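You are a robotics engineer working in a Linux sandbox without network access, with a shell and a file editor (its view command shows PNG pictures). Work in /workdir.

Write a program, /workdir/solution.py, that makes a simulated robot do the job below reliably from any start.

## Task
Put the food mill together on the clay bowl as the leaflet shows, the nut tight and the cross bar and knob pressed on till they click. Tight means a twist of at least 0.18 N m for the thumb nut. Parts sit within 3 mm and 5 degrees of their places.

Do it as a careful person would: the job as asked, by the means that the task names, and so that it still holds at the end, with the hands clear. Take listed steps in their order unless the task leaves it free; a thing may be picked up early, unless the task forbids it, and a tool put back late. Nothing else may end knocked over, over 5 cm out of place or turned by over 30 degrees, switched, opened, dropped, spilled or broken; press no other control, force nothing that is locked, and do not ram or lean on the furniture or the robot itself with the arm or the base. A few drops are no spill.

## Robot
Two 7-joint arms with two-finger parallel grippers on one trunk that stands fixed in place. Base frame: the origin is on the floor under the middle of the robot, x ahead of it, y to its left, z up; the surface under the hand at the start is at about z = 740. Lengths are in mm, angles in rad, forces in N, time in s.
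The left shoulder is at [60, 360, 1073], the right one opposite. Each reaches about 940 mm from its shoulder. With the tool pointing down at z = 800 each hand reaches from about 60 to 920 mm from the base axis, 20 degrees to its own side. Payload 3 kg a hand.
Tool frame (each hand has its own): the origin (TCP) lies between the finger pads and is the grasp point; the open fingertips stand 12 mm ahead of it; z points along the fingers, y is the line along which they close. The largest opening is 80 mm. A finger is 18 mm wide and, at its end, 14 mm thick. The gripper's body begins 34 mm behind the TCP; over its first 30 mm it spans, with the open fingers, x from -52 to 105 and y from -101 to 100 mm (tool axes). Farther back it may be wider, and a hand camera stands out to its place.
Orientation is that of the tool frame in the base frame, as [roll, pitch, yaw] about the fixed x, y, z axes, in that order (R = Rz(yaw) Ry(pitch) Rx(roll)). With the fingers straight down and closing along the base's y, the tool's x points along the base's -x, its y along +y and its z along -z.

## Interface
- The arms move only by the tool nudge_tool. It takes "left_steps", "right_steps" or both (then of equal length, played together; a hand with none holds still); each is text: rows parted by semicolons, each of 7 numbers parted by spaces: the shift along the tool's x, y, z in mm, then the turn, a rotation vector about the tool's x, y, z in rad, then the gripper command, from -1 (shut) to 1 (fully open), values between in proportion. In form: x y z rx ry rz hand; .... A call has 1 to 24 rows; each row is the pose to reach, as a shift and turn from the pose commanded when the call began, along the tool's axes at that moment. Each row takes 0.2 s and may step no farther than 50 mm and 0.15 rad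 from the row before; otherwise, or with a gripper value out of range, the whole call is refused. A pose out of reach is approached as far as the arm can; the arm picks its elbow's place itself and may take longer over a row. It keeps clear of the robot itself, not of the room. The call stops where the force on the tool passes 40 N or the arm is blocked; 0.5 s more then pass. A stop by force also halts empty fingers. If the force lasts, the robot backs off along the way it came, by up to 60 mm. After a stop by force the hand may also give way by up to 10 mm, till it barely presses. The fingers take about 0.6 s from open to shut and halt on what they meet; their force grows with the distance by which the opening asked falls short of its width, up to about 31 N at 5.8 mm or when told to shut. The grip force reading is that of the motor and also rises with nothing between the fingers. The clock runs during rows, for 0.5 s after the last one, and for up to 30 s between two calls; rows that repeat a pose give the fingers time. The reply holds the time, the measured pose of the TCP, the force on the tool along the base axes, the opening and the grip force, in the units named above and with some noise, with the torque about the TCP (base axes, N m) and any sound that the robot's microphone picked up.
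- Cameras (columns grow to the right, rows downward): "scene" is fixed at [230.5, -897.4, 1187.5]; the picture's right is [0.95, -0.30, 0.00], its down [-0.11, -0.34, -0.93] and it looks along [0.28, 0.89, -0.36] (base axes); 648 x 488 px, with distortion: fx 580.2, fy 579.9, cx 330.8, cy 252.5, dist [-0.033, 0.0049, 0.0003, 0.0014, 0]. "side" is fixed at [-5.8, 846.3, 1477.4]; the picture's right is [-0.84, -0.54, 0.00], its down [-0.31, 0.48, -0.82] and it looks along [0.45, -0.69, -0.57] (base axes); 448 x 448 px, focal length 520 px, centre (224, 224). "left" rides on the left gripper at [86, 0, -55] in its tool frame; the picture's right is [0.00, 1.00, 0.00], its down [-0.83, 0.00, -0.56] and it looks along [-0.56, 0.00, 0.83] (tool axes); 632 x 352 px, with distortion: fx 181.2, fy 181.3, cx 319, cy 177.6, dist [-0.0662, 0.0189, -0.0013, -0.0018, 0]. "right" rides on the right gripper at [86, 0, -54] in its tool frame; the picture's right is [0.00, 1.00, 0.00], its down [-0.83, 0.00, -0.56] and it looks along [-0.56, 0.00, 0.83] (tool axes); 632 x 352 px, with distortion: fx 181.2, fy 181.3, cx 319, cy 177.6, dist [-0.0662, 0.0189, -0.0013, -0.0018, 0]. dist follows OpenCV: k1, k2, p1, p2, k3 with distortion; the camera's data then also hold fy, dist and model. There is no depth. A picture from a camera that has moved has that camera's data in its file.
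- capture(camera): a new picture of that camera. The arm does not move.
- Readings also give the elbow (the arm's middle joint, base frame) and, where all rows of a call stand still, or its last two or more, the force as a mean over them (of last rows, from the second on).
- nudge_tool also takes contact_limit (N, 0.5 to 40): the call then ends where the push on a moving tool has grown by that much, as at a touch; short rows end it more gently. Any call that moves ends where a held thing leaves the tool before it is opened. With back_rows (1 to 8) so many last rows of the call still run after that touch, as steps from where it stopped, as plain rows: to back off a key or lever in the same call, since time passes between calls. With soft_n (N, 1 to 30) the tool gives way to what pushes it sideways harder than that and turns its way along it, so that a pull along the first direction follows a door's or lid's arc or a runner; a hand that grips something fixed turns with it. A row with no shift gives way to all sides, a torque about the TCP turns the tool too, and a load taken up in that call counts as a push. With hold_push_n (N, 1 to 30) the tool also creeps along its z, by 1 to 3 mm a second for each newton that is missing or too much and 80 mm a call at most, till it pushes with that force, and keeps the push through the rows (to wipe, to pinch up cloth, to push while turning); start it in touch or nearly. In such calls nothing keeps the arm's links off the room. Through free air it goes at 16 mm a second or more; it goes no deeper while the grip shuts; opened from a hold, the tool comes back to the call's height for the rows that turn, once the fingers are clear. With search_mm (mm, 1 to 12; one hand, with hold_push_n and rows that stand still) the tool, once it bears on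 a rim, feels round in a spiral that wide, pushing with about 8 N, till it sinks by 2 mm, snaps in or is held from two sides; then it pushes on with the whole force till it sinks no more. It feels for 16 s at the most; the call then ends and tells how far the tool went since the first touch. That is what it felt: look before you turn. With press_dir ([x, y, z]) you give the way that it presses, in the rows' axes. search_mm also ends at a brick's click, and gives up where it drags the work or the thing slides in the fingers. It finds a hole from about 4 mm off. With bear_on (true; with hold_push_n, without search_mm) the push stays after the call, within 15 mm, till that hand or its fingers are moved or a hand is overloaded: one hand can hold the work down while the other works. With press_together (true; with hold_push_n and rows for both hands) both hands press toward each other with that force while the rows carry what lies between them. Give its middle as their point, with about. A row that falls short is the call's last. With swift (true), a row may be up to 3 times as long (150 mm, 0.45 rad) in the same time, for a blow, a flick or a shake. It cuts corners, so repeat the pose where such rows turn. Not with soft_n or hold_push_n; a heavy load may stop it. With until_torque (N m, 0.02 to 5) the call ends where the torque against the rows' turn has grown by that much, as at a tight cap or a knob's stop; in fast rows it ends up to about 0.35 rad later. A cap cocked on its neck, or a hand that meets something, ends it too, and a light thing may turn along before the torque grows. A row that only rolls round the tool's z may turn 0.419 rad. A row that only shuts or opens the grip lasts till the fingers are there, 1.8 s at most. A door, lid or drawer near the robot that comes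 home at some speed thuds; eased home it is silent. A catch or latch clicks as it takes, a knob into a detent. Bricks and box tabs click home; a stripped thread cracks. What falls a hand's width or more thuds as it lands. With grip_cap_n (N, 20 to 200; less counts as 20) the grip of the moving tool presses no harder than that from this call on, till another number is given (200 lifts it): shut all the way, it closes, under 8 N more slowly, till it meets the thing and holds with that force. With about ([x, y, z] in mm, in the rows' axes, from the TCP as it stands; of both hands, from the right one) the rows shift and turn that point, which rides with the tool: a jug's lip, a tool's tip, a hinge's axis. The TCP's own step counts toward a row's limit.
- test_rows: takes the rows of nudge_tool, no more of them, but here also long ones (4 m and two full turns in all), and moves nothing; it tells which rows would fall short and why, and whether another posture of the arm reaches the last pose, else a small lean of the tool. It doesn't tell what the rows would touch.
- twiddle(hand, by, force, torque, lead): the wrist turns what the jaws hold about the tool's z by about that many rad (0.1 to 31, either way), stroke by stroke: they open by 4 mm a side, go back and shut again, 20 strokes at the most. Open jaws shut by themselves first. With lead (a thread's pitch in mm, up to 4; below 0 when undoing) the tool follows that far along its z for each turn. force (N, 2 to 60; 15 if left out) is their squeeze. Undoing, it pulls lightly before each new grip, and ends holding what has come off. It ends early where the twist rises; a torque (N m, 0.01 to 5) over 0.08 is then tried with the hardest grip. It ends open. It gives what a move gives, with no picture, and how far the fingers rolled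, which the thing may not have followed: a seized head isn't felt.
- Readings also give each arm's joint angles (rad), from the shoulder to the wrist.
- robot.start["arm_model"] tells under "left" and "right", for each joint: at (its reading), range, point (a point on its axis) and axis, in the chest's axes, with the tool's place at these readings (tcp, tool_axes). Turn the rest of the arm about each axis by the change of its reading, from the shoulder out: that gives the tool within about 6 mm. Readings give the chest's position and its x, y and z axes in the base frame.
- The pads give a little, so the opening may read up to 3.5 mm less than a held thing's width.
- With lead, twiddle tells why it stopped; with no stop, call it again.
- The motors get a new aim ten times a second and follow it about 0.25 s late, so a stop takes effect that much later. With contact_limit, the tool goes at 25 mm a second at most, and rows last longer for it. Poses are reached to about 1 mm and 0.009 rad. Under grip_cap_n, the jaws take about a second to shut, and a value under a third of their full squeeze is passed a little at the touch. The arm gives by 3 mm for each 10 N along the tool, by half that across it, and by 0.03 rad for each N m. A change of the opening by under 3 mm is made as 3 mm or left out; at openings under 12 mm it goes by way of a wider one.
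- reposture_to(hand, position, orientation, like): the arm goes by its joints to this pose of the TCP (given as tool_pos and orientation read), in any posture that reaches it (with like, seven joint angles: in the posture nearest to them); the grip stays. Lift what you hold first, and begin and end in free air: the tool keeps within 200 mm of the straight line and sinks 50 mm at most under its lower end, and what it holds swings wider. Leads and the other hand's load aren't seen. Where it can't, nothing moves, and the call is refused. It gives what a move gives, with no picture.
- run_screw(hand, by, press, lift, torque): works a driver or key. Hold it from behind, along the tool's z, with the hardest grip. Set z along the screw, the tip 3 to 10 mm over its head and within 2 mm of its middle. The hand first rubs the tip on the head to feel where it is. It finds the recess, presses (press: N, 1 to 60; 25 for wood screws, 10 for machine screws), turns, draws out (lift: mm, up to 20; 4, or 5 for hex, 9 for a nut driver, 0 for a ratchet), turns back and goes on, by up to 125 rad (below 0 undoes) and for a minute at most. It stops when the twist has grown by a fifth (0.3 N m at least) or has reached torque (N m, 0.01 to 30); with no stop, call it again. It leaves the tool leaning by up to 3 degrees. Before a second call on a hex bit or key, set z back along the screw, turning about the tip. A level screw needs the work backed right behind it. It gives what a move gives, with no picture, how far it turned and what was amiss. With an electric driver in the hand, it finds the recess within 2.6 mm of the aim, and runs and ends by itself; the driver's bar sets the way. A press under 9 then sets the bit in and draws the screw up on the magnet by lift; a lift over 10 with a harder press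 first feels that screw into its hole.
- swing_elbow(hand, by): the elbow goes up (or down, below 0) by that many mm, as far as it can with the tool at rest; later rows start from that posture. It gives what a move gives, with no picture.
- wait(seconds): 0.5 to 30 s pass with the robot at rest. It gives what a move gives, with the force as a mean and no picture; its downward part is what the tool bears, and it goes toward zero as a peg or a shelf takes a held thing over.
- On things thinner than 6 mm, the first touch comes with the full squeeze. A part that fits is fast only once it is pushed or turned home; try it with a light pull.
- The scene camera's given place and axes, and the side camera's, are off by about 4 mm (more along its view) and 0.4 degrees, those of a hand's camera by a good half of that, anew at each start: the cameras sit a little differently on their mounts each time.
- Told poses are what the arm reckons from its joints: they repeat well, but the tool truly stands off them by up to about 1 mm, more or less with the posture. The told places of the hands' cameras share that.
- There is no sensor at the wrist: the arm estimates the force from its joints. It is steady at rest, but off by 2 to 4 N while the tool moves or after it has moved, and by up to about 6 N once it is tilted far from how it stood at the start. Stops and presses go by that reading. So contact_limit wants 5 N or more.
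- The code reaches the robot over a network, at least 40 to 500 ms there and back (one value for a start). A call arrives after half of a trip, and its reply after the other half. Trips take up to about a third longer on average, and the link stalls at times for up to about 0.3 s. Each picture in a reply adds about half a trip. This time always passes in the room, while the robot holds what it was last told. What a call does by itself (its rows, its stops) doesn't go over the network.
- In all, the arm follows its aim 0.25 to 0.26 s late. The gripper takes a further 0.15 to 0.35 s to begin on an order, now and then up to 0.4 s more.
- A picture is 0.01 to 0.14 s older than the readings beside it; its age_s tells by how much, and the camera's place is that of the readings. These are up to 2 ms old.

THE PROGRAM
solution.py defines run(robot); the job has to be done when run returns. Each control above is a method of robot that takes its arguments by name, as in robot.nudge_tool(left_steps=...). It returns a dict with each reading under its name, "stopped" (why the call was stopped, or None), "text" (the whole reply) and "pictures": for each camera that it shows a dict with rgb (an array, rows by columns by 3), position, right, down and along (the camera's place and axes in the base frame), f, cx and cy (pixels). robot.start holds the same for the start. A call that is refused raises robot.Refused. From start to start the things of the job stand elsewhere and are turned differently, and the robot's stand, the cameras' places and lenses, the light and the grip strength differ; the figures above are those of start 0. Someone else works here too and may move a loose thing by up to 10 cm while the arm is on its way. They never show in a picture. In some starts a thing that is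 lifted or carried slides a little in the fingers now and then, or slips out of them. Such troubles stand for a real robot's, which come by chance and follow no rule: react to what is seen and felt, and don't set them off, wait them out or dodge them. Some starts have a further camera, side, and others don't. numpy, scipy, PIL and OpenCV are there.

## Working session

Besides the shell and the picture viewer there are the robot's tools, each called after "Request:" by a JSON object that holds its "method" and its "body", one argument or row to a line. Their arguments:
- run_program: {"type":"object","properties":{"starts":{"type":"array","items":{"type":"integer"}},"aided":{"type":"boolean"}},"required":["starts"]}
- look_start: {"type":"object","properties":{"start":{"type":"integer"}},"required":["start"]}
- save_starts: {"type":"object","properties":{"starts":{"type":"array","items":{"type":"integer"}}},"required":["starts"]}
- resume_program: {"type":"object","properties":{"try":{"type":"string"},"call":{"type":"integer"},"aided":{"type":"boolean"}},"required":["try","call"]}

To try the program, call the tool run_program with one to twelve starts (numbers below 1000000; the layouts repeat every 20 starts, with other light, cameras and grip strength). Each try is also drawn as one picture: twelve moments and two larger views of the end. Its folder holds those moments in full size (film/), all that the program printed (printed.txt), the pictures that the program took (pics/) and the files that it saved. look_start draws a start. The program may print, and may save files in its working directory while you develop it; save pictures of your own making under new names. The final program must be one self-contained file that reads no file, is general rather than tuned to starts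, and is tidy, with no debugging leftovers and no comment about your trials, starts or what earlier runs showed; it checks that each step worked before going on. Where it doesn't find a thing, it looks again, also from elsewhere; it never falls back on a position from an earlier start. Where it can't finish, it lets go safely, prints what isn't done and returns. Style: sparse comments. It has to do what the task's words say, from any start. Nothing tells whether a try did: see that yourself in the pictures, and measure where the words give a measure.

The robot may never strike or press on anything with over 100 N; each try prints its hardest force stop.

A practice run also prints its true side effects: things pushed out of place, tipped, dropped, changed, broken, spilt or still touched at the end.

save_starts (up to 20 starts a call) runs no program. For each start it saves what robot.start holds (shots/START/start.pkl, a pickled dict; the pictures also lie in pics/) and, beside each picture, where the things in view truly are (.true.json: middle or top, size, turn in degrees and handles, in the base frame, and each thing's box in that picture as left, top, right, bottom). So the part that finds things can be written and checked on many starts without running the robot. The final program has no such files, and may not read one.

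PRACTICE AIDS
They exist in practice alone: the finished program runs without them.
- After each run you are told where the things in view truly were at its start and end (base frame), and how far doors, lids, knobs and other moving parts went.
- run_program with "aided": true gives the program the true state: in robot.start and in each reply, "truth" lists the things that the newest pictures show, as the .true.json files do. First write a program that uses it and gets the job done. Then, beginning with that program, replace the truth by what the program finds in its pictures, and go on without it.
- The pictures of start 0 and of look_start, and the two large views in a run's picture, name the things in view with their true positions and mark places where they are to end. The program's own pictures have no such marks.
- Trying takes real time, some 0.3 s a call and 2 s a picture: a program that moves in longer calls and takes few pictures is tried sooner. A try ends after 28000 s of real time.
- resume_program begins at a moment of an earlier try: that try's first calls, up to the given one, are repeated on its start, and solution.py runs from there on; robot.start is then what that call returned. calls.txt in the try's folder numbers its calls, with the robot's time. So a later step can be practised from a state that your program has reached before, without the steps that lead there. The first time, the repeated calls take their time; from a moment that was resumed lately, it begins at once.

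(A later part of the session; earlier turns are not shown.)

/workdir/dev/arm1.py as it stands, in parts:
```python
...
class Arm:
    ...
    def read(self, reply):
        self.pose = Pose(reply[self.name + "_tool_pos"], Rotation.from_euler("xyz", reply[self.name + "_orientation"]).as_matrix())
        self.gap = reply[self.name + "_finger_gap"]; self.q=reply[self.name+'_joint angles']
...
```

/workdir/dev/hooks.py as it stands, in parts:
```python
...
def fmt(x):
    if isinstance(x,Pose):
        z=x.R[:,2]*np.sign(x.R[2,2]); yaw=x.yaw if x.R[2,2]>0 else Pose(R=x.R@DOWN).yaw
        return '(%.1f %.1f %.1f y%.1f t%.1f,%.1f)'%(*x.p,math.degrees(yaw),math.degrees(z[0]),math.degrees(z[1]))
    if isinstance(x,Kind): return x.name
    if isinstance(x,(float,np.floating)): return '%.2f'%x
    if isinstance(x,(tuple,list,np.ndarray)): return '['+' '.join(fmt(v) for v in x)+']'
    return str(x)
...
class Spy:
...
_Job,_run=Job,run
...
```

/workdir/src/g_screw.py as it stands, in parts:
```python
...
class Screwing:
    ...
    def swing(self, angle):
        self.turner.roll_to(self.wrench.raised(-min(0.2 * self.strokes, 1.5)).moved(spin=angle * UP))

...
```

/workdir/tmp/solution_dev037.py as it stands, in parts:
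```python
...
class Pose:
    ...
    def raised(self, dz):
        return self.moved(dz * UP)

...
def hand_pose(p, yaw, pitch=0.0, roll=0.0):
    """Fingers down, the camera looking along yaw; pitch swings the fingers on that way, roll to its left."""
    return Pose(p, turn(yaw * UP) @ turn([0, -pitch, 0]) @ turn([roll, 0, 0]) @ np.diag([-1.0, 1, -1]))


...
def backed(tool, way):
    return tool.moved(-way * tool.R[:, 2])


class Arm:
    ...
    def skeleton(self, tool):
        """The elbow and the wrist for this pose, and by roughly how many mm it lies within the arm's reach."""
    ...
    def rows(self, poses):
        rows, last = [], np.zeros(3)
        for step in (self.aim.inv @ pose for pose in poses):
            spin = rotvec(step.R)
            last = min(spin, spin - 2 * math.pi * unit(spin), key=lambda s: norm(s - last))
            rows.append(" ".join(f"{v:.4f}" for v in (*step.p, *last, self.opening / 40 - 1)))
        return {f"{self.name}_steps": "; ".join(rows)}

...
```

```bash
cd /workdir && sed -n 300,600p src/h_job.py
```

```text
    def line_up(self, arm, goal):
        """Measures the held part and its seat, and brings the one over the other."""
        part, kind, scene = arm.load, arm.load.kind, self.scene
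        top = scene.cloud(without=set(THINGS) - {BOWL, *scene.mill})[:, 2].max()
        hover, side = max(part.lead, top - goal.p[2]) + 18, np.sign(arm.held.p[1])
        asides = (0, 65 * side, 130 * side) if kind is HOPPER else (-32, 32, 0)
        views = self.look_from(arm, goal @ arm.held.inv, [(aside, hover + 8 * (aside != 0)) for aside in asides])
        if not self.check_load(arm, views) and self.regrips[kind] < 2:
            self.regrips[kind] += 1
            raise Trouble(f"the {kind.name} has shifted in the fingers")
        views = [view.without((view.tool @ arm.held)(kind.bulk)) for view in views]
        if kind is not HOPPER:
            scene.spot_mill(views)
        elif not scene.spot(BOWL, views):
            raise Trouble("the bowl is not where it was")
        if PADDLE in scene.mill:
            scene.refine(CRANK if kind is KNOB else PADDLE, views)
        seat = scene.seat_like(part, goal)
        tool = seat @ arm.held.inv
        note("seat", kind, seat, tool)  # dev
        self.travel(arm, tool.raised(hover))
        arm.settle(tool.raised(max(part.lead, arm.grip.drop) + 4), 12)
        return seat

    def lower(self, arm, seat):
        """Lowers the part, tapping round where it is blocked. Tells whether it has gone in."""
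        part, tool = arm.load, seat @ arm.held.inv
        end = arm.grip.drop or -1.5
        for count, tap in enumerate(TAPS[:part.taps]):
            aim = tool.moved(tap, 0.013 * (0, 1, -1)[count % 3] * UP)
            if count:
                arm.follow([arm.aim.raised(3), aim.at_height(arm.aim.p[2] + 3)])
            short = end + arm.feel(aim.raised(end), -UP, 1.8, 9 if part.clicks else 6)
            note("down", part.kind, tap, short)  # dev
            if short < max(part.leeway, end + 4):
                return True
        arm.move(arm.aim.at_height(tool.p[2] + part.lead + 18), 5)
        return False

    def press_home(self, arm):
        limits = [14, 18, 22, 26, 30]
        while "snap" not in arm.heard and "click" not in arm.heard:
            if not limits:
                raise Trouble(f"the {arm.load.kind.name} did not click")
            limit = limits.pop(0)
            arm.feel(arm.aim.raised(-6 - 0.35 * limit), -UP, 1.2, limit)
            note("press", limit, arm.heard, arm.pose)  # dev
        self.scene.fast.add(arm.load.kind)

    def insert(self, arm, goal):
        part, arm.heard = arm.load, ""
        for _ in range(2):
            seat = self.line_up(arm, goal)
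            if self.lower(arm, seat):
                break
        else:
            raise Trouble(f"the {part.kind.name} does not go on")
        if part.clicks:
            self.press_home(arm)
        self.let_go(arm, seat)

    def bring(self, part):
        """Takes the part to its seat, or to a better place on the table."""
        _, arm, tool, grip, goal = self.approach(part)
        self.grasp(part.kind, arm, tool, grip)
        arm.load = part
        arm.move(arm.aim.raised(25), 6)
        if on_table(goal):
            self.set_down(arm, goal)
        else:
            self.insert(arm, goal)

    def nearest_arm(self, point):
        return min(self.arms, key=lambda arm: (arm.parked, norm(arm.shoulder - point)))

    def confirm(self, part):
        """Looks whether the part sits in its place. If it doesn't, it counts as a loose thing again."""
        scene, kind = self.scene, part.kind
        middle = scene.poses[kind](kind.middle)
        arm = self.nearest_arm(middle)
        for offsets in (((35, 85), (-35, 85)), ((75, 75), (-75, 75), (0, 55))):
            sits = scene.inspect(part, self.look_from(arm, Pose(middle, arm.aim.R), offsets))
            if sits:
                break
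        if kind in scene.fast and sits is False:
            raise Trouble(f"the {kind.name} is fast but sits askew")
        scene.mill = [other for other in scene.mill if other is not kind]
        if kind in scene.fast or (sits and not part.clicks):
            scene.mill = [*(scene.mill or [BOWL]), kind]
        elif sits is None:
            del scene.poses[kind]
        return kind in scene.mill

    def mount(self, part):
        scene, kind = self.scene, part.kind
        for _ in range(7):
            if not (kind in scene.poses and scene.over_bowl(scene.poses[kind]) and self.confirm(part)):
                self.bring(part)
            elif kind is NUT and kind not in scene.fast:
                self.tighten()
            else:
                return
        raise Trouble(f"the {kind.name} does not stay in its place")

    # ---- the nut

    def fork_crank(self, shaft, towards):
        """One hand takes the crank's pin between its fingers and swings it over the bar. Tells both hands' roles."""
        fork, _ = holding_poses(shaft, self.scene.poses[CRANK].yaw)
        for _, holder, turner in self.teams(shaft, towards, self.scene.cloud(shaft)):
            self.make_way(holder)
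            if holder.reaches(backed(fork, 50).raised(60), backed(fork, 50), fork):
                break
        else:
            raise Trouble("no arm can hold the crank")
        holder.opening = 30
        self.travel(holder, backed(fork, 50))
        holder.settle(backed(fork, 30))
        if holder.feel(fork, fork.R[:, 2], 4, 8) > 4:
            raise Trouble("something is in the way to the crank's pin")
        holder.jaws(13)
        holder.move(holding_poses(shaft, towards)[0], 4)
        self.scene.poses[CRANK] = upright(self.scene.poses[CRANK].p, towards)
        return holder, turner

    def tighten(self):
        scene = self.scene
        shaft, towards = scene.poses[PADDLE].p, scene.poses[HOPPER].yaw + 0.03
        holder, turner = self.fork_crank(shaft, towards)
        wrench = holding_poses(shaft, towards)[1]
        turner.opening = 36
        self.travel(turner, wrench.raised(60))
        turner.settle(wrench.raised(25))
        if turner.feel(wrench, -UP, 4, 8) > 3:
            raise Trouble("something is in the way to the nut")
        screwing = Screwing(holder, turner, wrench, level(towards))
        screwing.run_down()
        screwing.square_crank()
        screwing.pull_tight()
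        scene.fast.add(NUT)
        self.clear_hands()

    # ---- taking up play

    def centre(self, part, riders, offsets, off_centre, enough):
        """Slides the part, and the riders with it, to the middle of what bears them. Tells whether they got there."""
        scene, kind = self.scene, part.kind
        for _ in range(5):
            option = self.first_in_reach(part, self.takings(part, scene.poses[kind]))
            if option is None:
                break
            _, arm, tool, grip, _ = option
            arm.opening = grip.opening
            views = self.look_from(arm, Pose(scene.poses[kind](kind.middle), tool.R), offsets)
            scene.spot_mill(views)
            off = off_centre(views)
            note("off", kind, off)  # dev
            if norm(off) < enough:
                return True
            tool = scene.poses[kind] @ grip.pose
            self.travel(arm, backed(tool, 45))
            self.grasp(kind, arm, tool, grip, squeeze=20)
            arm.move(arm.aim.moved(off + 0.4 * unit(off)), 5)
            scene.poses.update({rider: scene.poses[rider].moved(off) for rider in riders})
            arm.jaws(grip.opening)
            arm.move(backed(arm.aim, 45), 12)
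        return False

    def centre_paddle(self):
        """The sieve has play in the hopper, and the cross bar goes on best over a shaft that stands in the middle."""
        self.centre(PARTS[PADDLE], (SIEVE, PADDLE), ((40, 80), (-40, 80), (0, 70)), self.scene.paddle_off_centre, 1.0)

    def centre_mill(self):
        if not self.centre(MILL_BY_BAR, PARTS, ((-110, 76), (110, 76), (0, 76)), self.scene.mill_off_centre, 1.2):
            raise Trouble("the mill can't be set in the middle of the bowl")
        self.centred = True

    # ---- when things go wrong

    def look_for_lost(self, arm):
        """Looks where the part has come down. Over the bowl it may have fallen into its place."""
        scene, part, pose = self.scene, arm.lost, arm.pose @ arm.held
        note("SLIP", part.kind, pose)  # dev
        arm.lost, arm.opening = None, arm.grip.opening
        if scene.over_bowl(pose) and scene.seats(part):
            scene.poses[part.kind] = scene.seat_like(part, pose)
            arm.move(arm.aim.raised(40), 12)
            return
        scene.poses[part.kind] = below = upright(pose.at_height(TABLE).p, pose.yaw)
        arm.move(arm.aim.raised(40), 12)
        above = hand_pose(below.p, heading(below.p - arm.shoulder), -0.17)
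        if not scene.spot(part.kind, self.look_from(arm, above, ((-90, 190), (90, 190), (0, 150)))):
            del scene.poses[part.kind]

    def put_aside(self, arm):
        part, grip = arm.load, arm.grip
        arm.move(arm.aim.raised(part.lead + 20), 8)
        for places in self.free_places(part.kind, grip.leaves, arm.aim.p):
            cloud = self.scene.cloud(places[0].p, [part.kind])
            cost, goal = min(((strain(arm, (part.release(grip, goal) @ grip.pose).raised(3), grip.opening, cloud), goal)
                              for goal in places), key=first)
            if cost < math.inf:
                self.set_down(arm, goal)
                return
        raise Trouble(f"there is no room to put the {part.kind.name} down")

    def clear_hands(self):
        """Puts down what the hands carry, and takes them away, the more upright one first."""
        for arm in sorted(self.arms, key=lambda arm: arm.aim.R[2, 2]):
            if arm.load:
                self.put_aside(arm)
            elif not arm.parked and arm.aim.p[2] < TABLE + 200:
                arm.jaws(max(arm.opening, min(arm.gap + 14, WIDE), 30))
                arm.move(backed(arm.aim, 50), 10)
            self.park(arm)

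    def persist(self, step, *arguments):
        """Tries the step again after a trouble, unless the same one keeps coming up."""
        troubles = collections.Counter()
        while True:
            try:
                if lost := [arm for arm in self.arms if arm.lost]:
                    self.look_for_lost(lost[0])
                elif troubles:
                    self.clear_hands()
                    if sum(troubles.values()) > 1:
                        self.survey()
                return step(*arguments)
            except Trouble as trouble:
                note("TROUBLE", str(trouble))  # dev
                troubles[str(trouble)] += 1
                if troubles[str(trouble)] > (6 if isinstance(trouble, Slip) else 3) or sum(troubles.values()) > 12:
                    raise
                print(f"Trying again: {trouble}.")

    def give_up(self):
        with contextlib.suppress(Trouble):
            self.clear_hands()
        for arm in self.arms:
            with contextlib.suppress(Trouble):
                if arm.load:
                    arm.feel(arm.aim.at_height(TABLE), -UP, 5, 7)
                    self.let_go(arm, arm.pose @ arm.held)
                self.park(arm)

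    # ---- the whole

    def prepare(self):
        self.require(BOWL, HOPPER)
        for _ in range(3):
            self.scene.hopper_yaw = self.choose_hopper_yaw()
            if (part := self.barred_part()) is None:
                return
            self.bring(part)

    def assemble(self):
        self.persist(self.prepare)
        for part in PARTS.values():
            self.persist(self.mount, part)
            if part.kind is PADDLE:
                self.persist(self.centre_paddle)
        self.persist(self.centre_mill)
        self.persist(self.clear_hands)

    def left_to_do(self):
        steps = [f"fit the {kind.name}" for kind in PARTS if kind not in self.scene.mill]
        steps += ["tighten the nut"] * (NUT not in self.scene.fast) + ["centre the mill"] * (not self.centred)
        return steps + [f"take the {arm.name} hand away" for arm in self.arms if not arm.parked]


def run(robot):
    job = Job(robot)
    try:
        job.assemble()
    except Trouble as trouble:
        job.give_up()
        print(f"Stopped because {trouble}. Not done: {', '.join(job.left_to_do()) or 'nothing'}.")
    else:
        print("The food mill stands assembled on the bowl.")
```

```bash
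cd /workdir && cat dev/hooks.py dev/drop.py dev/build.py tmp/ed.py; cat runs/045_start65/x.txt; cat dev/x4.py
```

```text
import pickle,time
LOG=[]; OUT=open('log.txt','w'); JOB=[None]; TRUTH={}; NCALL=[0]
NAMES={'clay bowl':'bowl','mill hopper':'hopper','sieve disc':'sieve','mill paddle':'paddle','mill spring':'spring','cross bar':'bar','crank arm':'crank','thumb nut':'nut','crank knob':'knob','instruction leaflet':'leaflet','wide drying board':'board'}
def fmt(x):
    if isinstance(x,Pose):
        z=x.R[:,2]*np.sign(x.R[2,2]); yaw=x.yaw if x.R[2,2]>0 else Pose(R=x.R@DOWN).yaw
        return '(%.1f %.1f %.1f y%.1f t%.1f,%.1f)'%(*x.p,math.degrees(yaw),math.degrees(z[0]),math.degrees(z[1]))
    if isinstance(x,Kind): return x.name
    if isinstance(x,(float,np.floating)): return '%.2f'%x
    if isinstance(x,(tuple,list,np.ndarray)): return '['+' '.join(fmt(v) for v in x)+']'
    return str(x)
def true_of(kind):
    t=TRUTH.get(kind.name)
    if not t: return ''
    c=np.array(t['centre'],float); y=math.radians(t['yaw']); m={'hopper':(0,-42.5),'crank':(33.7,0)}.get(kind.name,(0,0)); c[:2]-=turn(y*UP)[:2,:2]@m
    return ' TRUE(%.1f %.1f %.0f y%.0f t%s)'%(c[0],c[1],t['foot_top_z'][0],t['yaw'],t['tilt'])
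def note(*a):
    t=JOB[0].arms[0].readings['time_s']; k=[x for x in a if isinstance(x,Kind)]
    print('%6.1f #%d'%(t,NCALL[0]),*map(fmt,a),true_of(k[0]) if k and a[0] not in('hold','options','relays') else '',file=OUT,flush=True)
    LOG.append(dict(tag='note',n=NCALL[0],a=plain(a)))
def plain(x): return (x.p,x.R) if isinstance(x,Pose) else x.name if isinstance(x,(Kind,Arm)) else [plain(v) for v in x] if isinstance(x,(list,tuple)) else x
def log_call(arm,poses,options,reply):
    ex=[l[:200] for l in reply['text'].split('\n') if not l.startswith(('left_','right_','chest','time_s','left joints','right joints'))]
    w,a=arm.pose.apart(poses[-1])
    print('      . %6.1f #%d %s n%d %s err %.1f %.3f gap %.1f F%s %s %s'%(reply['time_s'],NCALL[0],arm.name[0],len(poses),fmt(arm.pose),w,a,arm.gap,reply[arm.name+'_force'],options or '',ex or ''),file=OUT,flush=True)
class Spy:
    def __init__(s,r): s._r=r; s.start=r.start; s.Refused=r.Refused
    def __getattr__(s,n):
        f=getattr(s._r,n)
        def g(**k):
            NCALL[0]+=1; r=f(**k)
            if n=='capture':
                for t in r.get('truth') or []: TRUTH[NAMES[t['name']]]=t
                a=[a for a in JOB[0].arms if a.name==k['camera']]
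                if a: a=a[0]; LOG.append(dict(tag='pic',n=NCALL[0],cam=a.name,pic=r['pictures'][a.name],p=a.pose.p,R=a.pose.R,gap=a.gap,truth=r.get('truth'),load=a.load and a.load.kind.name,held=a.load and (a.held.p,a.held.R)))
            return r
        return g
_Job,_run=Job,run
def Job(robot):
    JOB[0]=_Job(robot); return JOB[0]
def run(robot):
    t0=time.process_time()
    try: _run(Spy(robot))
    finally:
        pickle.dump(LOG+[dict(tag='cal',arms={a.name:(a.mount.p,a.bias,a.tint) for a in JOB[0].arms})],open('log.pkl','wb')); print('cpu %.0f'%(time.process_time()-t0))
import random
_nudge=Arm.nudge; DROPS={}; START={}
def nudge(self, poses, **options):
    if not DROPS:
        rnd=random.Random(int(self.readings['left_tool_pos'][0]*1000+self.readings['right_tool_pos'][1]*10+self.robot.start['pictures']['left']['rgb'].sum()))
        DROPS['x']=0
        for k in DROP_KINDS: DROPS[k]=rnd.uniform(*DROP_RANGE)
    if self.load and not options and self.opening==SHUT and self.load.kind in DROPS:
        k=self.load.kind; s=START.setdefault(k,self.aim.p)
        for i,p in enumerate(poses):
            if norm(p.p-s)>DROPS[k] and not JOB[0].scene.over_bowl(p):
                d=DROPS.pop(k); poses=poses[:i+4]
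                (key,rows),=self.rows(poses).items(); rows=rows.split('; ')
                rows=[r if j<i else ' '.join(r.split()[:6]+['%.3f'%((self.grip.width+8)/40-1)]) for j,r in enumerate(rows)]
                self.readings.update(self.robot.nudge_tool(**{key:'; '.join(rows)})); self.aim=self.pose
                note('INJECT',k,d,self.pose)
                return _nudge(self,[self.aim]*3)
    return _nudge(self, poses, **options)
Arm.nudge=nudge
DROP_KINDS=(HOPPER,SIEVE,PADDLE,SPRING,BAR,CRANK,NUT,KNOB); DROP_RANGE=(60,200)
import sys,glob,re
files=sorted(glob.glob('/workdir/src/*.py'))
mode=sys.argv[1]
s=''.join(open(f).read() for f in files)
if mode=='final':
    s=''.join(l for l in s.splitlines(True) if not l.rstrip().endswith('# dev'))
else:
    for f in sys.argv[2:]: s+='\n\n'+open(f).read()
open('/workdir/solution.py','w').write(s); compile(s,'s','exec'); print(len(s.splitlines()),'lines')
def sub(f,a,b,n=1):
    s=open('/workdir/src/'+f).read(); assert s.count(a)>=1,(f,a); assert n==0 or s.count(a)==n,(f,a,s.count(a)); open('/workdir/src/'+f,'w').write(s.replace(a,b))
def cut(f,a,b,new):
    s=open('/workdir/src/'+f).read(); i=s.index(a); j=s.index(b,i) if b else len(s); open('/workdir/src/'+f,'w').write(s[:i]+new+s[j:])
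start (373.6 121.9 889.3 y76.6 t-2.5,-10.5) [-0.841, -1.595, 1.532, 2.147, 1.745, 1.545, -1.182] [-89.0, -69.1, 1069.0] model [[156.43 -219.33 1351.35] [315.58 12.45 1077.04] 169.54] 770.9
left (359.9 539.5 1073.4 y-0.2 t9.2,0.5) [-1.742, -1.091, 0.99, 2.503, 0.689, 1.553, -1.215] [171.9, 116.1, 1259.0] model [[-17.77 317.92 1387.21] [316.79 499.61 1290.53] 114.50] 770.9
elbow (374.0 121.6 889.3 y76.6 t-2.5,-10.5) [-0.843, -1.593, 1.532, 2.147, 1.745, 1.545, -1.182] [-89.0, -69.1, 1069.0] model [[156.55 -219.43 1351.36] [315.91 12.19 1077.05] 169.55] 771.8
5.3
right_grasp_force: 0.0
right_joint angles: [-0.843, -1.593, 1.532, 2.147, 1.745, 1.545, -1.182]
right_elbow: [-89.0, -69.1, 1069.0]
right hand out of reach, approached as far as the arm can: row 1
chest position: [-0.1, 0.1, 1072.8]
chest axes: [[1.0, 0.0, 0.0], [0.0, 1.0, 0.0], [0.0, 0.0, 1.0]]
  test up right hand would fall short: row 1, 2, 3, 4, 5 (row 1: the arm would meet the robot's body; short by 30.0 mm and 0.0 rad; no clear posture reaches the last pose from here; it does with the tool turned by [0.227, 0.14, 0.035] rad about the base axes)
elbow (374.0 121.6 889.3 y76.6 t-2.5,-10.5) [-0.843, -1.593, 1.532, 2.147, 1.745, 1.545, -1.182] [-89.0, -69.1, 1069.0] model [[156.55 -219.43 1351.36] [315.91 12.19 1077.05] 169.55] 772.9
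5.3
right_grasp_force: 0.1
right_joint angles: [-0.843, -1.593, 1.532, 2.147, 1.745, 1.545, -1.182]
right_elbow: [-89.0, -69.1, 1069.0]
right hand out of reach, approached as far as the arm can: row 1
chest position: [-0.1, 0.1, 1072.8]
chest axes: [[1.0, 0.0, 0.0], [0.0, 1.0, 0.0], [0.0, 0.0, 1.0]]
  test up right hand would fall short: row 1, 2, 3, 4, 5 (row 1: the arm would meet the robot's body; short by 30.0 mm and 0.0 rad; no clear posture reaches the last pose from here; it does with the tool turned by [0.227, 0.14, 0.035] rad about the base axes)
def run(robot):
    job=JOB[0]=_Job(Spy(robot)); L,R=job.arms; F=open('x.txt','w'); R.opening=25
    def st(tag,A=R): print(tag,fmt(A.pose),A.readings[A.name+'_joint angles'],A.readings[A.name+'_elbow'],'model',fmt(A.skeleton(A.pose)),A.readings['time_s'],file=F,flush=True)
    def test(tag,goal): print('  test',tag,robot.test_rows(**R.rows(straight(R.aim,goal,30)))['text'][:300],file=F,flush=True)
    st('start'); st('left',L)
    for k in range(2):
        r=robot.swing_elbow(hand='right',by=300); R.readings.update(r); R.aim=R.pose; st('elbow'); print(r['text'][-300:],file=F); test('up',R.aim.raised(150))
    R.move(R.aim.raised(150)); st('up')
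    R.follow(R.swing(R.aim,R.rest)); st('rest')
    for x,z in ((450,1000),(520,1030),(600,1030)):
      for A in (L,R):
        for pitch in (1.57,1.57-.72,1.57+.72):
            g=hand_pose((x,0,z),-A.side*math.pi/2,pitch)
            poses=A.swing(A.aim,backed(g,80),120)+[g]
            print(x,z,A.name,'%.2f'%pitch,'ease %.0f'%A.skeleton(g)[2],robot.test_rows(**A.rows(poses))['text'][:200],file=F,flush=True)
```

```bash
cd /workdir && cat > dev/x5.py <<'EOF'
def run(robot):
    job=JOB[0]=_Job(Spy(robot)); L,R=job.arms; F=open('x.txt','w'); R.opening=25
    def st(tag,A=R): print(tag,fmt(A.pose),A.readings[A.name+'_joint angles'],A.readings[A.name+'_elbow'],'model',fmt(A.skeleton(A.pose)),A.readings['time_s'],file=F,flush=True)
    st('start'); st('left',L)
    for k in range(3):
        r=robot.swing_elbow(hand='left',by=300); L.readings.update(r); L.aim=L.pose; st('elbow',L); print([l for l in r['text'].split('\n') if not l.startswith(('left_','right_','chest','time'))],file=F)
    def rep(A,goal,like=None):
        try:
            kw={} if like is None else dict(like=like)
            r=robot.reposture_to(hand=A.name,position=list(map(float,goal.p)),orientation=list(map(float,Rotation.from_matrix(goal.R).as_euler('xyz'))),**kw); A.readings.update(r); A.aim=A.pose; st('rep',A)
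            print([l for l in r['text'].split('\n') if not l.startswith(('left_','right_','chest','time'))],file=F); return True
        except robot.Refused as e: print('refused',e,file=F,flush=True)
    nat=[0,-0.16,0,2.14,0,1.16,0]
    rep(R,R.aim.raised(180),nat) or rep(R,R.aim.raised(180)) or rep(R,R.rest,nat) or rep(R,R.rest)
    rep(R,R.rest,nat); rep(L,L.rest,nat)
    for x,z in ((450,1000),(520,1030),(600,1030),(600,950)):
      for A in (L,R):
        for pitch in (1.57,1.57-.72,1.57-0.45,1.57+.45):
            g=hand_pose((x,0,z),-A.side*math.pi/2,pitch)
            poses=A.swing(A.aim,backed(g,80),120)+[g]
            print(x,z,A.name,'%.2f'%pitch,'ease %.0f'%A.skeleton(g)[2],robot.test_rows(**A.rows(poses))['text'][:200],file=F,flush=True)
EOF
python3 - <<'EOF'
s=open('/workdir/dev/hooks.py').read()
s=s.replace("gap %.1f F%s %s %s'%(","gap %.1f F%s E%.0f/%.0f %s %s'%(").replace("reply[arm.name+'_force'],options or ''","reply[arm.name+'_force'],reply[arm.name+'_elbow'][2],reply[arm.name+'_elbow'][2]-arm.skeleton(arm.pose)[0][2],options or ''")
open('/workdir/dev/hooks.py','w').write(s)
EOF
python3 dev/build.py dev dev/hooks.py dev/x5.py
```

```text
1963 lines
```

Request:
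{"method": "resume_program", "body": {
  "try": "runs/041_start65",
  "call": 366,
  "aided": true
}}

```text
start 65: the program ran to its end; ended at 787 s after 38 calls; force stops 0; side effects: none; picture: runs/046_start65/film.png
truly, at the start (base frame, mm): clay bowl middle [573.0, 91.0, 781.0], turned 92.0 degrees; mill hopper middle [558.0, 423.0, 780.0], turned -145.0 degrees; sieve disc middle [378.0, 150.0, 750.0], turned -117.0 degrees; mill paddle middle [617.0, -77.0, 786.0], turned -91.0 degrees; mill spring middle [510.0, -40.0, 757.0], turned -77.0 degrees; crank arm middle [349.0, -151.0, 768.0], turned 105.0 degrees; cross bar middle [439.0, -196.0, 759.0], turned -83.0 degrees; thumb nut middle [530.0, -274.0, 747.0], turned 55.0 degrees; crank knob middle [591.0, -372.0, 759.0], turned 178.0 degrees; wide drying board middle [402.0, -221.0, 748.0], turned -83.0 degrees; instruction leaflet middle [801.0, -224.0, 873.0], turned -94.0 degrees
truly, at the end (base frame, mm): clay bowl middle [565.0, 99.0, 781.0], turned 85.0 degrees; mill hopper middle [669.0, 270.0, 778.0], turned -156.0 degrees; sieve disc middle [662.0, 284.0, 751.0], turned -119.0 degrees; mill paddle middle [325.0, 146.0, 786.0], turned -146.0 degrees; mill spring middle [510.0, -40.0, 757.0], turned -77.0 degrees; crank arm middle [349.0, -151.0, 768.0], turned 105.0 degrees; cross bar middle [439.0, -196.0, 759.0], turned -83.0 degrees; thumb nut middle [530.0, -274.0, 747.0], turned 55.0 degrees; crank knob middle [591.0, -372.0, 759.0], turned 178.0 degrees
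```

```bash
cd /workdir; cat runs/046_start65/x.txt
```

```text
start (373.6 121.9 889.3 y76.6 t-2.5,-10.5) [-0.841, -1.595, 1.532, 2.147, 1.745, 1.545, -1.182] [-89.0, -69.1, 1069.0] model [[156.43 -219.33 1351.35] [315.58 12.45 1077.04] 169.54] 770.9
left (359.9 539.5 1073.4 y-0.2 t9.2,0.5) [-1.742, -1.091, 0.99, 2.503, 0.689, 1.553, -1.215] [171.9, 116.1, 1259.0] model [[-17.77 317.92 1387.21] [316.79 499.61 1290.53] 114.50] 770.9
elbow (360.1 539.8 1073.6 y-0.2 t9.2,0.3) [-0.829, -0.553, 0.297, 2.559, 0.073, 1.258, -0.616] [11.0, 270.9, 1383.1] model [[-17.72 318.00 1387.24] [316.96 499.53 1290.65] 114.66] 772.9
['left hand out of reach, approached as far as the arm can: row 1']
elbow (360.2 539.6 1073.7 y-0.2 t9.2,0.3) [-0.831, -0.553, 0.298, 2.559, 0.075, 1.257, -0.618] [10.9, 270.1, 1382.8] model [[-17.78 318.03 1387.23] [317.03 499.38 1290.75] 114.72] 773.9
['left hand out of reach, approached as far as the arm can: row 1']
elbow (360.2 539.6 1073.7 y-0.2 t9.2,0.3) [-0.831, -0.553, 0.298, 2.559, 0.075, 1.257, -0.618] [10.9, 270.1, 1382.8] model [[-17.78 318.03 1387.23] [317.03 499.38 1290.75] 114.72] 774.8
['left hand out of reach, approached as far as the arm can: row 1']
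rep (373.4 122.1 1068.6 y76.7 t-2.4,-10.7) [0.459, -0.003, 0.518, 2.129, 0.094, 0.838, -0.417] [104.9, -291.9, 1388.9] model [[106.24 -292.46 1388.98] [315.59 12.21 1256.15] 201.44] 778.2
[]
rep (359.3 -540.5 1074.8 y-0.2 t9.6,-0.1) [-0.19, -0.55, -0.279, 2.552, -0.222, 1.286, -0.335] [-40.2, -363.9, 1384.0] model [[-17.55 -317.99 1387.30] [317.58 -499.34 1291.96] 115.89] 780.2
[]
rep (360.7 539.4 1075.0 y-0.1 t9.6,0.1) [-0.23, -0.541, -0.241, 2.55, -0.201, 1.283, -0.358] [-36.0, 358.1, 1385.1] model [[-17.20 318.85 1387.48] [318.80 498.62 1292.20] 116.54] 782.0
[]
450 1000 left 1.57 ease -96 every row is in reach
450 1000 left 0.85 ease 113 every row is in reach
450 1000 left 1.12 ease 57 every row is in reach
450 1000 left 2.02 ease -213 every row is in reach
450 1000 right 1.57 ease -96 every row is in reach
450 1000 right 0.85 ease 113 every row is in reach
450 1000 right 1.12 ease 57 every row is in reach
450 1000 right 2.02 ease -213 every row is in reach
520 1030 left 1.57 ease -69 every row is in reach
520 1030 left 0.85 ease 145 every row is in reach
520 1030 left 1.12 ease 92 every row is in reach
520 1030 left 2.02 ease -193 every row is in reach
520 1030 right 1.57 ease -69 every row is in reach
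520 1030 right 0.85 ease 145 every row is in reach
520 1030 right 1.12 ease 92 every row is in reach
520 1030 right 2.02 ease -193 every row is in reach
600 1030 left 1.57 ease -44 every row is in reach
600 1030 left 0.85 ease 166 every row is in reach
600 1030 left 1.12 ease 119 every row is in reach
600 1030 left 2.02 ease -168 every row is in reach
600 1030 right 1.57 ease -44 every row is in reach
600 1030 right 0.85 ease 166 every row is in reach
600 1030 right 1.12 ease 119 every row is in reach
600 1030 right 2.02 ease -168 every row is in reach
600 950 left 1.57 ease -56 every row is in reach
600 950 left 0.85 ease 141 every row is in reach
600 950 left 1.12 ease 97 every row is in reach
600 950 left 2.02 ease -170 every row is in reach
600 950 right 1.57 ease -56 every row is in reach
600 950 right 0.85 ease 141 every row is in reach
600 950 right 1.12 ease 97 every row is in reach
600 950 right 2.02 ease -170 every row is in reach
```

```bash
cd /workdir && cat tmp/cov.py tmp/ld.py tmp/l2.py tmp/det.py dev/lib.py
```

```text
__name__='x'
exec(open('tmp/plan.py').read())
rng=np.random.default_rng(int(sys.argv[1]))
def landing(s,kind,rest):
    job,sc=load(s); b=sc.poses[BOWL].p; sc.hopper_yaw=np.radians(270 if rng.random()<.6 else 100)
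    for k,part in PARTS.items():
        if k is kind: break
        sc.poses[k]=sc.seats(part)[0]; sc.mill=[*(sc.mill or [BOWL]),k]
    p0=sc.poses[kind].p; cloud=sc.cloud(without=[kind]); T=KDTree(cloud); B=sc.poses[BOARD]
    for _ in range(300):
        p=p0+unit(b-p0)*rng.uniform(0,140)+rng.normal(0,30 if rest else 12,3)
        yaw=rng.uniform(0,6.3) if kind is not BAR else sc.poses[kind].yaw+rng.normal(0,.3)
        pose=upright((*p[:2],0),yaw)@kind.rests[rest]
        q=np.abs(B.inv(pose(kind.middle))); on=q[0]<130 and q[1]<70
        if on: pose=pose.raised(15 if kind is BAR else 7)
        pts=pose(kind.bulk); pts=pts[pts[:,2]>(760 if kind is BAR else 750)] if on else pts
        if T.query(pts)[0].min()>3 and norm((pose.p-b)[:2])>75: break
    sc.poses[kind]=pose
    return job,sc,f'{s} {P(pose)} {"ON" if on else ""} room {KDTree(cloud[cloud[:,2]>749-9*(not on)][:,:2]).query(pose(kind.bulk)[:,:2])[0].min():.0f} mill {norm((pose(kind.middle)-b)[:2]):.0f}'
for a in sys.argv[3:]:
    kind=globals()[a[:-1]]; rest=int(a[-1]); bad=[]
    for it in range(int(sys.argv[2])):
        job,sc,out=landing(it%20,kind,rest)
        if not job.takings(PARTS[kind],sc.poses[kind]): bad.append(out)
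    print(a,len(bad),'of',sys.argv[2]); print(''.join('    '+b+'\n' for b in bad[:8]),end='',flush=True)
exec(open('/workdir/dev/lib.py').read())
KINDS={k.name:k for k in THINGS}
def landed(run):
    L=pickle.load(open(f'/workdir/runs/{run}/log.pkl','rb')); V=run_views(run); out={}
    for e in L:
        if e['tag']=='landed':
            sc=Scene(); sc.table=e['table']; sc.hopper_yaw=e['yaw']; sc.poses={KINDS[k]:Pose(*v) for k,v in e['poses'].items()}
            out[e['kind']]=dict(scene=sc,truth=e['truth'],V=[v for v in V if e['n0']<v['n']<=e['n']],before=[v for v in V if v['n']<=e['n0']])
    return out
exec(open('/workdir/tmp/ld.py').read())
_j=judge
def judge(kind,guess,views,slack,others=(),reaches=(6,6,4,3,2,2,1.5)):
    s,p=fit(kind.shape,guess,views,slack,others,reaches); c=standout(kind.colour,p(kind.patch),views)
    print('   g',P(guess),'->',P(p),'sup %.2f col %.2f hover %.1f'%(s,c,kind.hover(p)),slack[2])
    return kind.crisp*s+(1.5-kind.crisp)*c,p
for run,k in (('042_start72','paddle'),('043_start78','nut'),('043_start76','nut')):
    d=landed(run)[k]; t=d['truth'][k]; print(run,k,t); sc=d['scene']; kind=KINDS[k]
    sc.poses[kind]=upright((*t['centre'][:2],740)); print(sc.spot(kind,[v['v'] for v in d['V'][:3]]))
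exec(open('dev/lib.py').read())
def note(tag,k,r,p): R[k]=(r,p)
for s in map(int,sys.argv[1:]):
    L,T=survey(s); t0=time.process_time(); V=cviews(L); R={}
    sc=Scene(); sc.survey(V); out=''
    pickle.dump(({k.name:(p.p,p.R) for k,p in sc.poses.items()},sc.table),open(f'tmp/scene{s-20}.pkl','wb'))
    for k in THINGS:
        r,q=R[k]
        e=q(k.middle)-T[k.name]['centre']; dy=np.degrees(wrap(q.yaw-np.radians(T[k.name]['yaw']),2*np.pi/k.turns))
        if r<0.7 or q.tilt>.05 or norm(e[:2])>4 or (k.turns<24 and abs(dy)>3) or k is SPRING: out+=f" {k.name[:3]} {r:.2f} {norm(e[:2]):.0f},{e[2]:.0f}"+(f",{dy:.0f}" if k.turns<24 else '')+(f" t{np.degrees(q.tilt):.0f}/{T[k.name]['tilt']}" if q.tilt>.05 else '')+'|'
    print(s,'%.0fs'%(time.process_time()-t0),out,flush=True)
import sys,pickle,glob,time
sys.path[:0]=['/workdir/dev','/workdir/tmp']
from data import *
from mont import mont
for f in sorted(glob.glob('/workdir/src/*.py')): exec(compile(open(f).read(),f,'exec'))
np.set_printoptions(precision=2,suppress=True,linewidth=200)
def tint_of(pics):
    t=np.vstack([chroma(p['rgb'])[:222:3,::3].reshape(-1,2) for p in pics]); return np.median(t[t[:,0]<np.percentile(t[:,0],15)+.05],0)
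def views_of(L,mounts=None):
    out=[]
    for cam in ('left','right'):
        E=[e for e in L if e['cam']==cam and 'p' in e]
        if not E: continue
        tint=tint_of([e['pic'] for e in E])
        bias=np.median([(camera_pose(e['pic'])@MOUNT.inv).p-e['p'] for e in E],0)
        for e in E:
            v=View(e['pic'],(camera_pose(e['pic'])@MOUNT.inv).moved(-bias),mounts[cam] if mounts else MOUNT,e['gap'],tint); v.cam=cam; v.tag=e['tag']; out.append(v)
    return out
def overlay(v,items,c,half,n=380,gain=1.25):
    u,w=v.project(np.array(c,float)); h=half*181/max(v.pose.inv(c)[2],20); s=n/2/h
    im=cv2.warpAffine(np.ascontiguousarray(v.rgb[...,::-1]),np.array([[-1/s,0,u+h],[0,-1/s,w+h]]),(n,n),flags=cv2.INTER_CUBIC|cv2.WARP_INVERSE_MAP)
    im=np.clip(im*gain,0,255).astype(np.uint8)
    for sh,pose in items:
        P,T,ok=sh.edges(pose.inv(v.pose.p)); P=pose(P[ok])
        if len(P): P=P[v.sees(P)]
        for a,b in v.project(P): cv2.circle(im,(int(round((u+h-a)*s)),int(round((w+h-b)*s))),1,(0,0,255),-1)
    return im
def label(im,t): cv2.putText(im,t,(4,16),0,.5,(0,255,255),1); return im

def cviews(L):
    V=views_of(L); M={c:calibrate([v for v in V if v.cam==c and v.gap>79]) for c in {v.cam for v in V}}
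    return views_of(L,M)
def gsolve(f,D,items,reaches,free=(0,1,5),log=True):
    """items: list of [pose, views]"""
    n=len(D); m=len(free)
    for reach in reaches:
        N=n+m*len(items); H=np.eye(N)*.02; G=np.zeros(N); sh=f(**D); alts=[f(**{**D,k:D[k]+1e-4}) for k in D]; rr=[]
        for i,(pose,V) in enumerate(items):
            idx=np.r_[0:n,n+m*i:n+m*i+m]
            for v in V:
                eye=pose.inv(v.pose.p); P,T,ok=sh.edges(eye); ok&=v.sees(pose(P))
                if ok.sum()<5: continue
                W=pose(P[ok]); uv=v.project(W); t=unit(v.project(pose(P[ok]+.1*T[ok]))-uv); nn=np.c_[t[:,1],-t[:,0]]
                off,w=v.find_edges(uv,nn,reach); w=w/(1+(off/(reach/4))**2); J=[]
                for a in alts:
                    P2=a.edges(eye)[0]; J.append(((v.project(pose(P2[ok]))-uv)*nn).sum(1)/1e-4 if len(P2)==len(P) else 0*off)
                for k in free:
                    e=np.zeros(6); e[k]=1e-5; J.append(((v.project(pose.moved(e[:3],e[3:])(P[ok]))-uv)*nn).sum(1)/1e-5)
                J=np.array(J).T; H[np.ix_(idx,idx)]+=J.T@(J*w[:,None]); G[idx]+=J.T@(w*off); rr+=list(off[w>.1])
        x=np.linalg.solve(H,G)
        for i,k in enumerate(D): D[k]+=x[i]
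        for i,it in enumerate(items): e=np.zeros(6); e[list(free)]=x[n+m*i:n+m*i+m]; it[0]=it[0].moved(e[:3],e[3:])
    if log: print({k:round(float(v),2) for k,v in D.items()},'res %.2f'%np.median(np.abs(rr)))
def tpose(t,z=740): return upright((*t['centre'][:2],z),np.radians(t['yaw']))
def run_views(run):
    L=pickle.load(open(f'/workdir/runs/{run}/log.pkl','rb')); cal=L[-1]['arms']; out=[]
    for e in L:
        if e['tag']!='pic': continue
        m,b,t=cal[e['cam']]
        class Lazy(dict):
            def __missing__(s,k,e=e,m=m,b=b,t=t):
                s['v']=View(e['pic'],(camera_pose(e['pic'])@MOUNT.inv).moved(-b),Pose(m,MOUNT.R),e['gap'],t); return s['v']
        d=Lazy(e); d['T']={NAMES[t['name']]:t for t in e.get('truth') or []}; out.append(d)
    return out
def pic_views(run):
    """views by call number, rebuilt from pics/ and log.txt"""
    import json,re,functools
    from PIL import Image
    d=f'/workdir/runs/{run}'
    calls=[int(l.split()[0]) for l in open(d+'/calls.txt') if l.strip().endswith('capture')]
    files=[f for f in sorted(glob.glob(d+'/pics/*.png')) if not f.split('/')[-1].startswith('000')]
    rows=[(int(m[1]),m[2],vec(*map(float,m[3].split())),float(m[4])) for m in re.finditer(r'\. +[\d.]+ #(\d+) (\w) n\d+ \(([-\d. ]+) y.*? gap ([\d.]+)',open(d+'/log.txt').read())]
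    E={}
    for n,f in zip(calls,files):
        cam=f.split('_')[-1][:-4]; r=[r for r in rows if r[0]<n and r[1]==cam[0]][-1]
        E[n]=dict(cam=cam,f=f,p=r[2],gap=r[3],pic=json.load(open(f[:-3]+'json')))
    def full(e): return {**e['pic'],'rgb':np.array(Image.open(e['f']).convert('RGB'))}
    cal={}
    for cam in ('left','right'):
        S=[e for e in E.values() if e['cam']==cam][:5]
        bias=np.median([(camera_pose(e['pic'])@MOUNT.inv).p-e['p'] for e in S],0); tint=tint_of([full(e) for e in S])
        mk=lambda e,m,bias=bias,tint=tint: View(full(e),(camera_pose(e['pic'])@MOUNT.inv).moved(-bias),m,e['gap'],tint)
        cal[cam]=(mk,calibrate([mk(e,MOUNT) for e in S]))
    return functools.cache(lambda n: cal[E[n]['cam']][0](E[n],cal[E[n]['cam']][1])),list(E)
def note(*a): pass
def P(p): 
    z=p.R[:,2]; return '(%.1f %.1f %.1f y%.1f t%.1f)'%(*p.p,np.degrees(p.yaw),np.degrees(p.tilt))
def save(ims,n=3,f='tmp/a.png'):
    ims=list(ims); ims+=[0*ims[0]]*(-len(ims)%n); cv2.imwrite(f,np.vstack([np.hstack(ims[i:i+n]) for i in range(0,len(ims),n)]))
```

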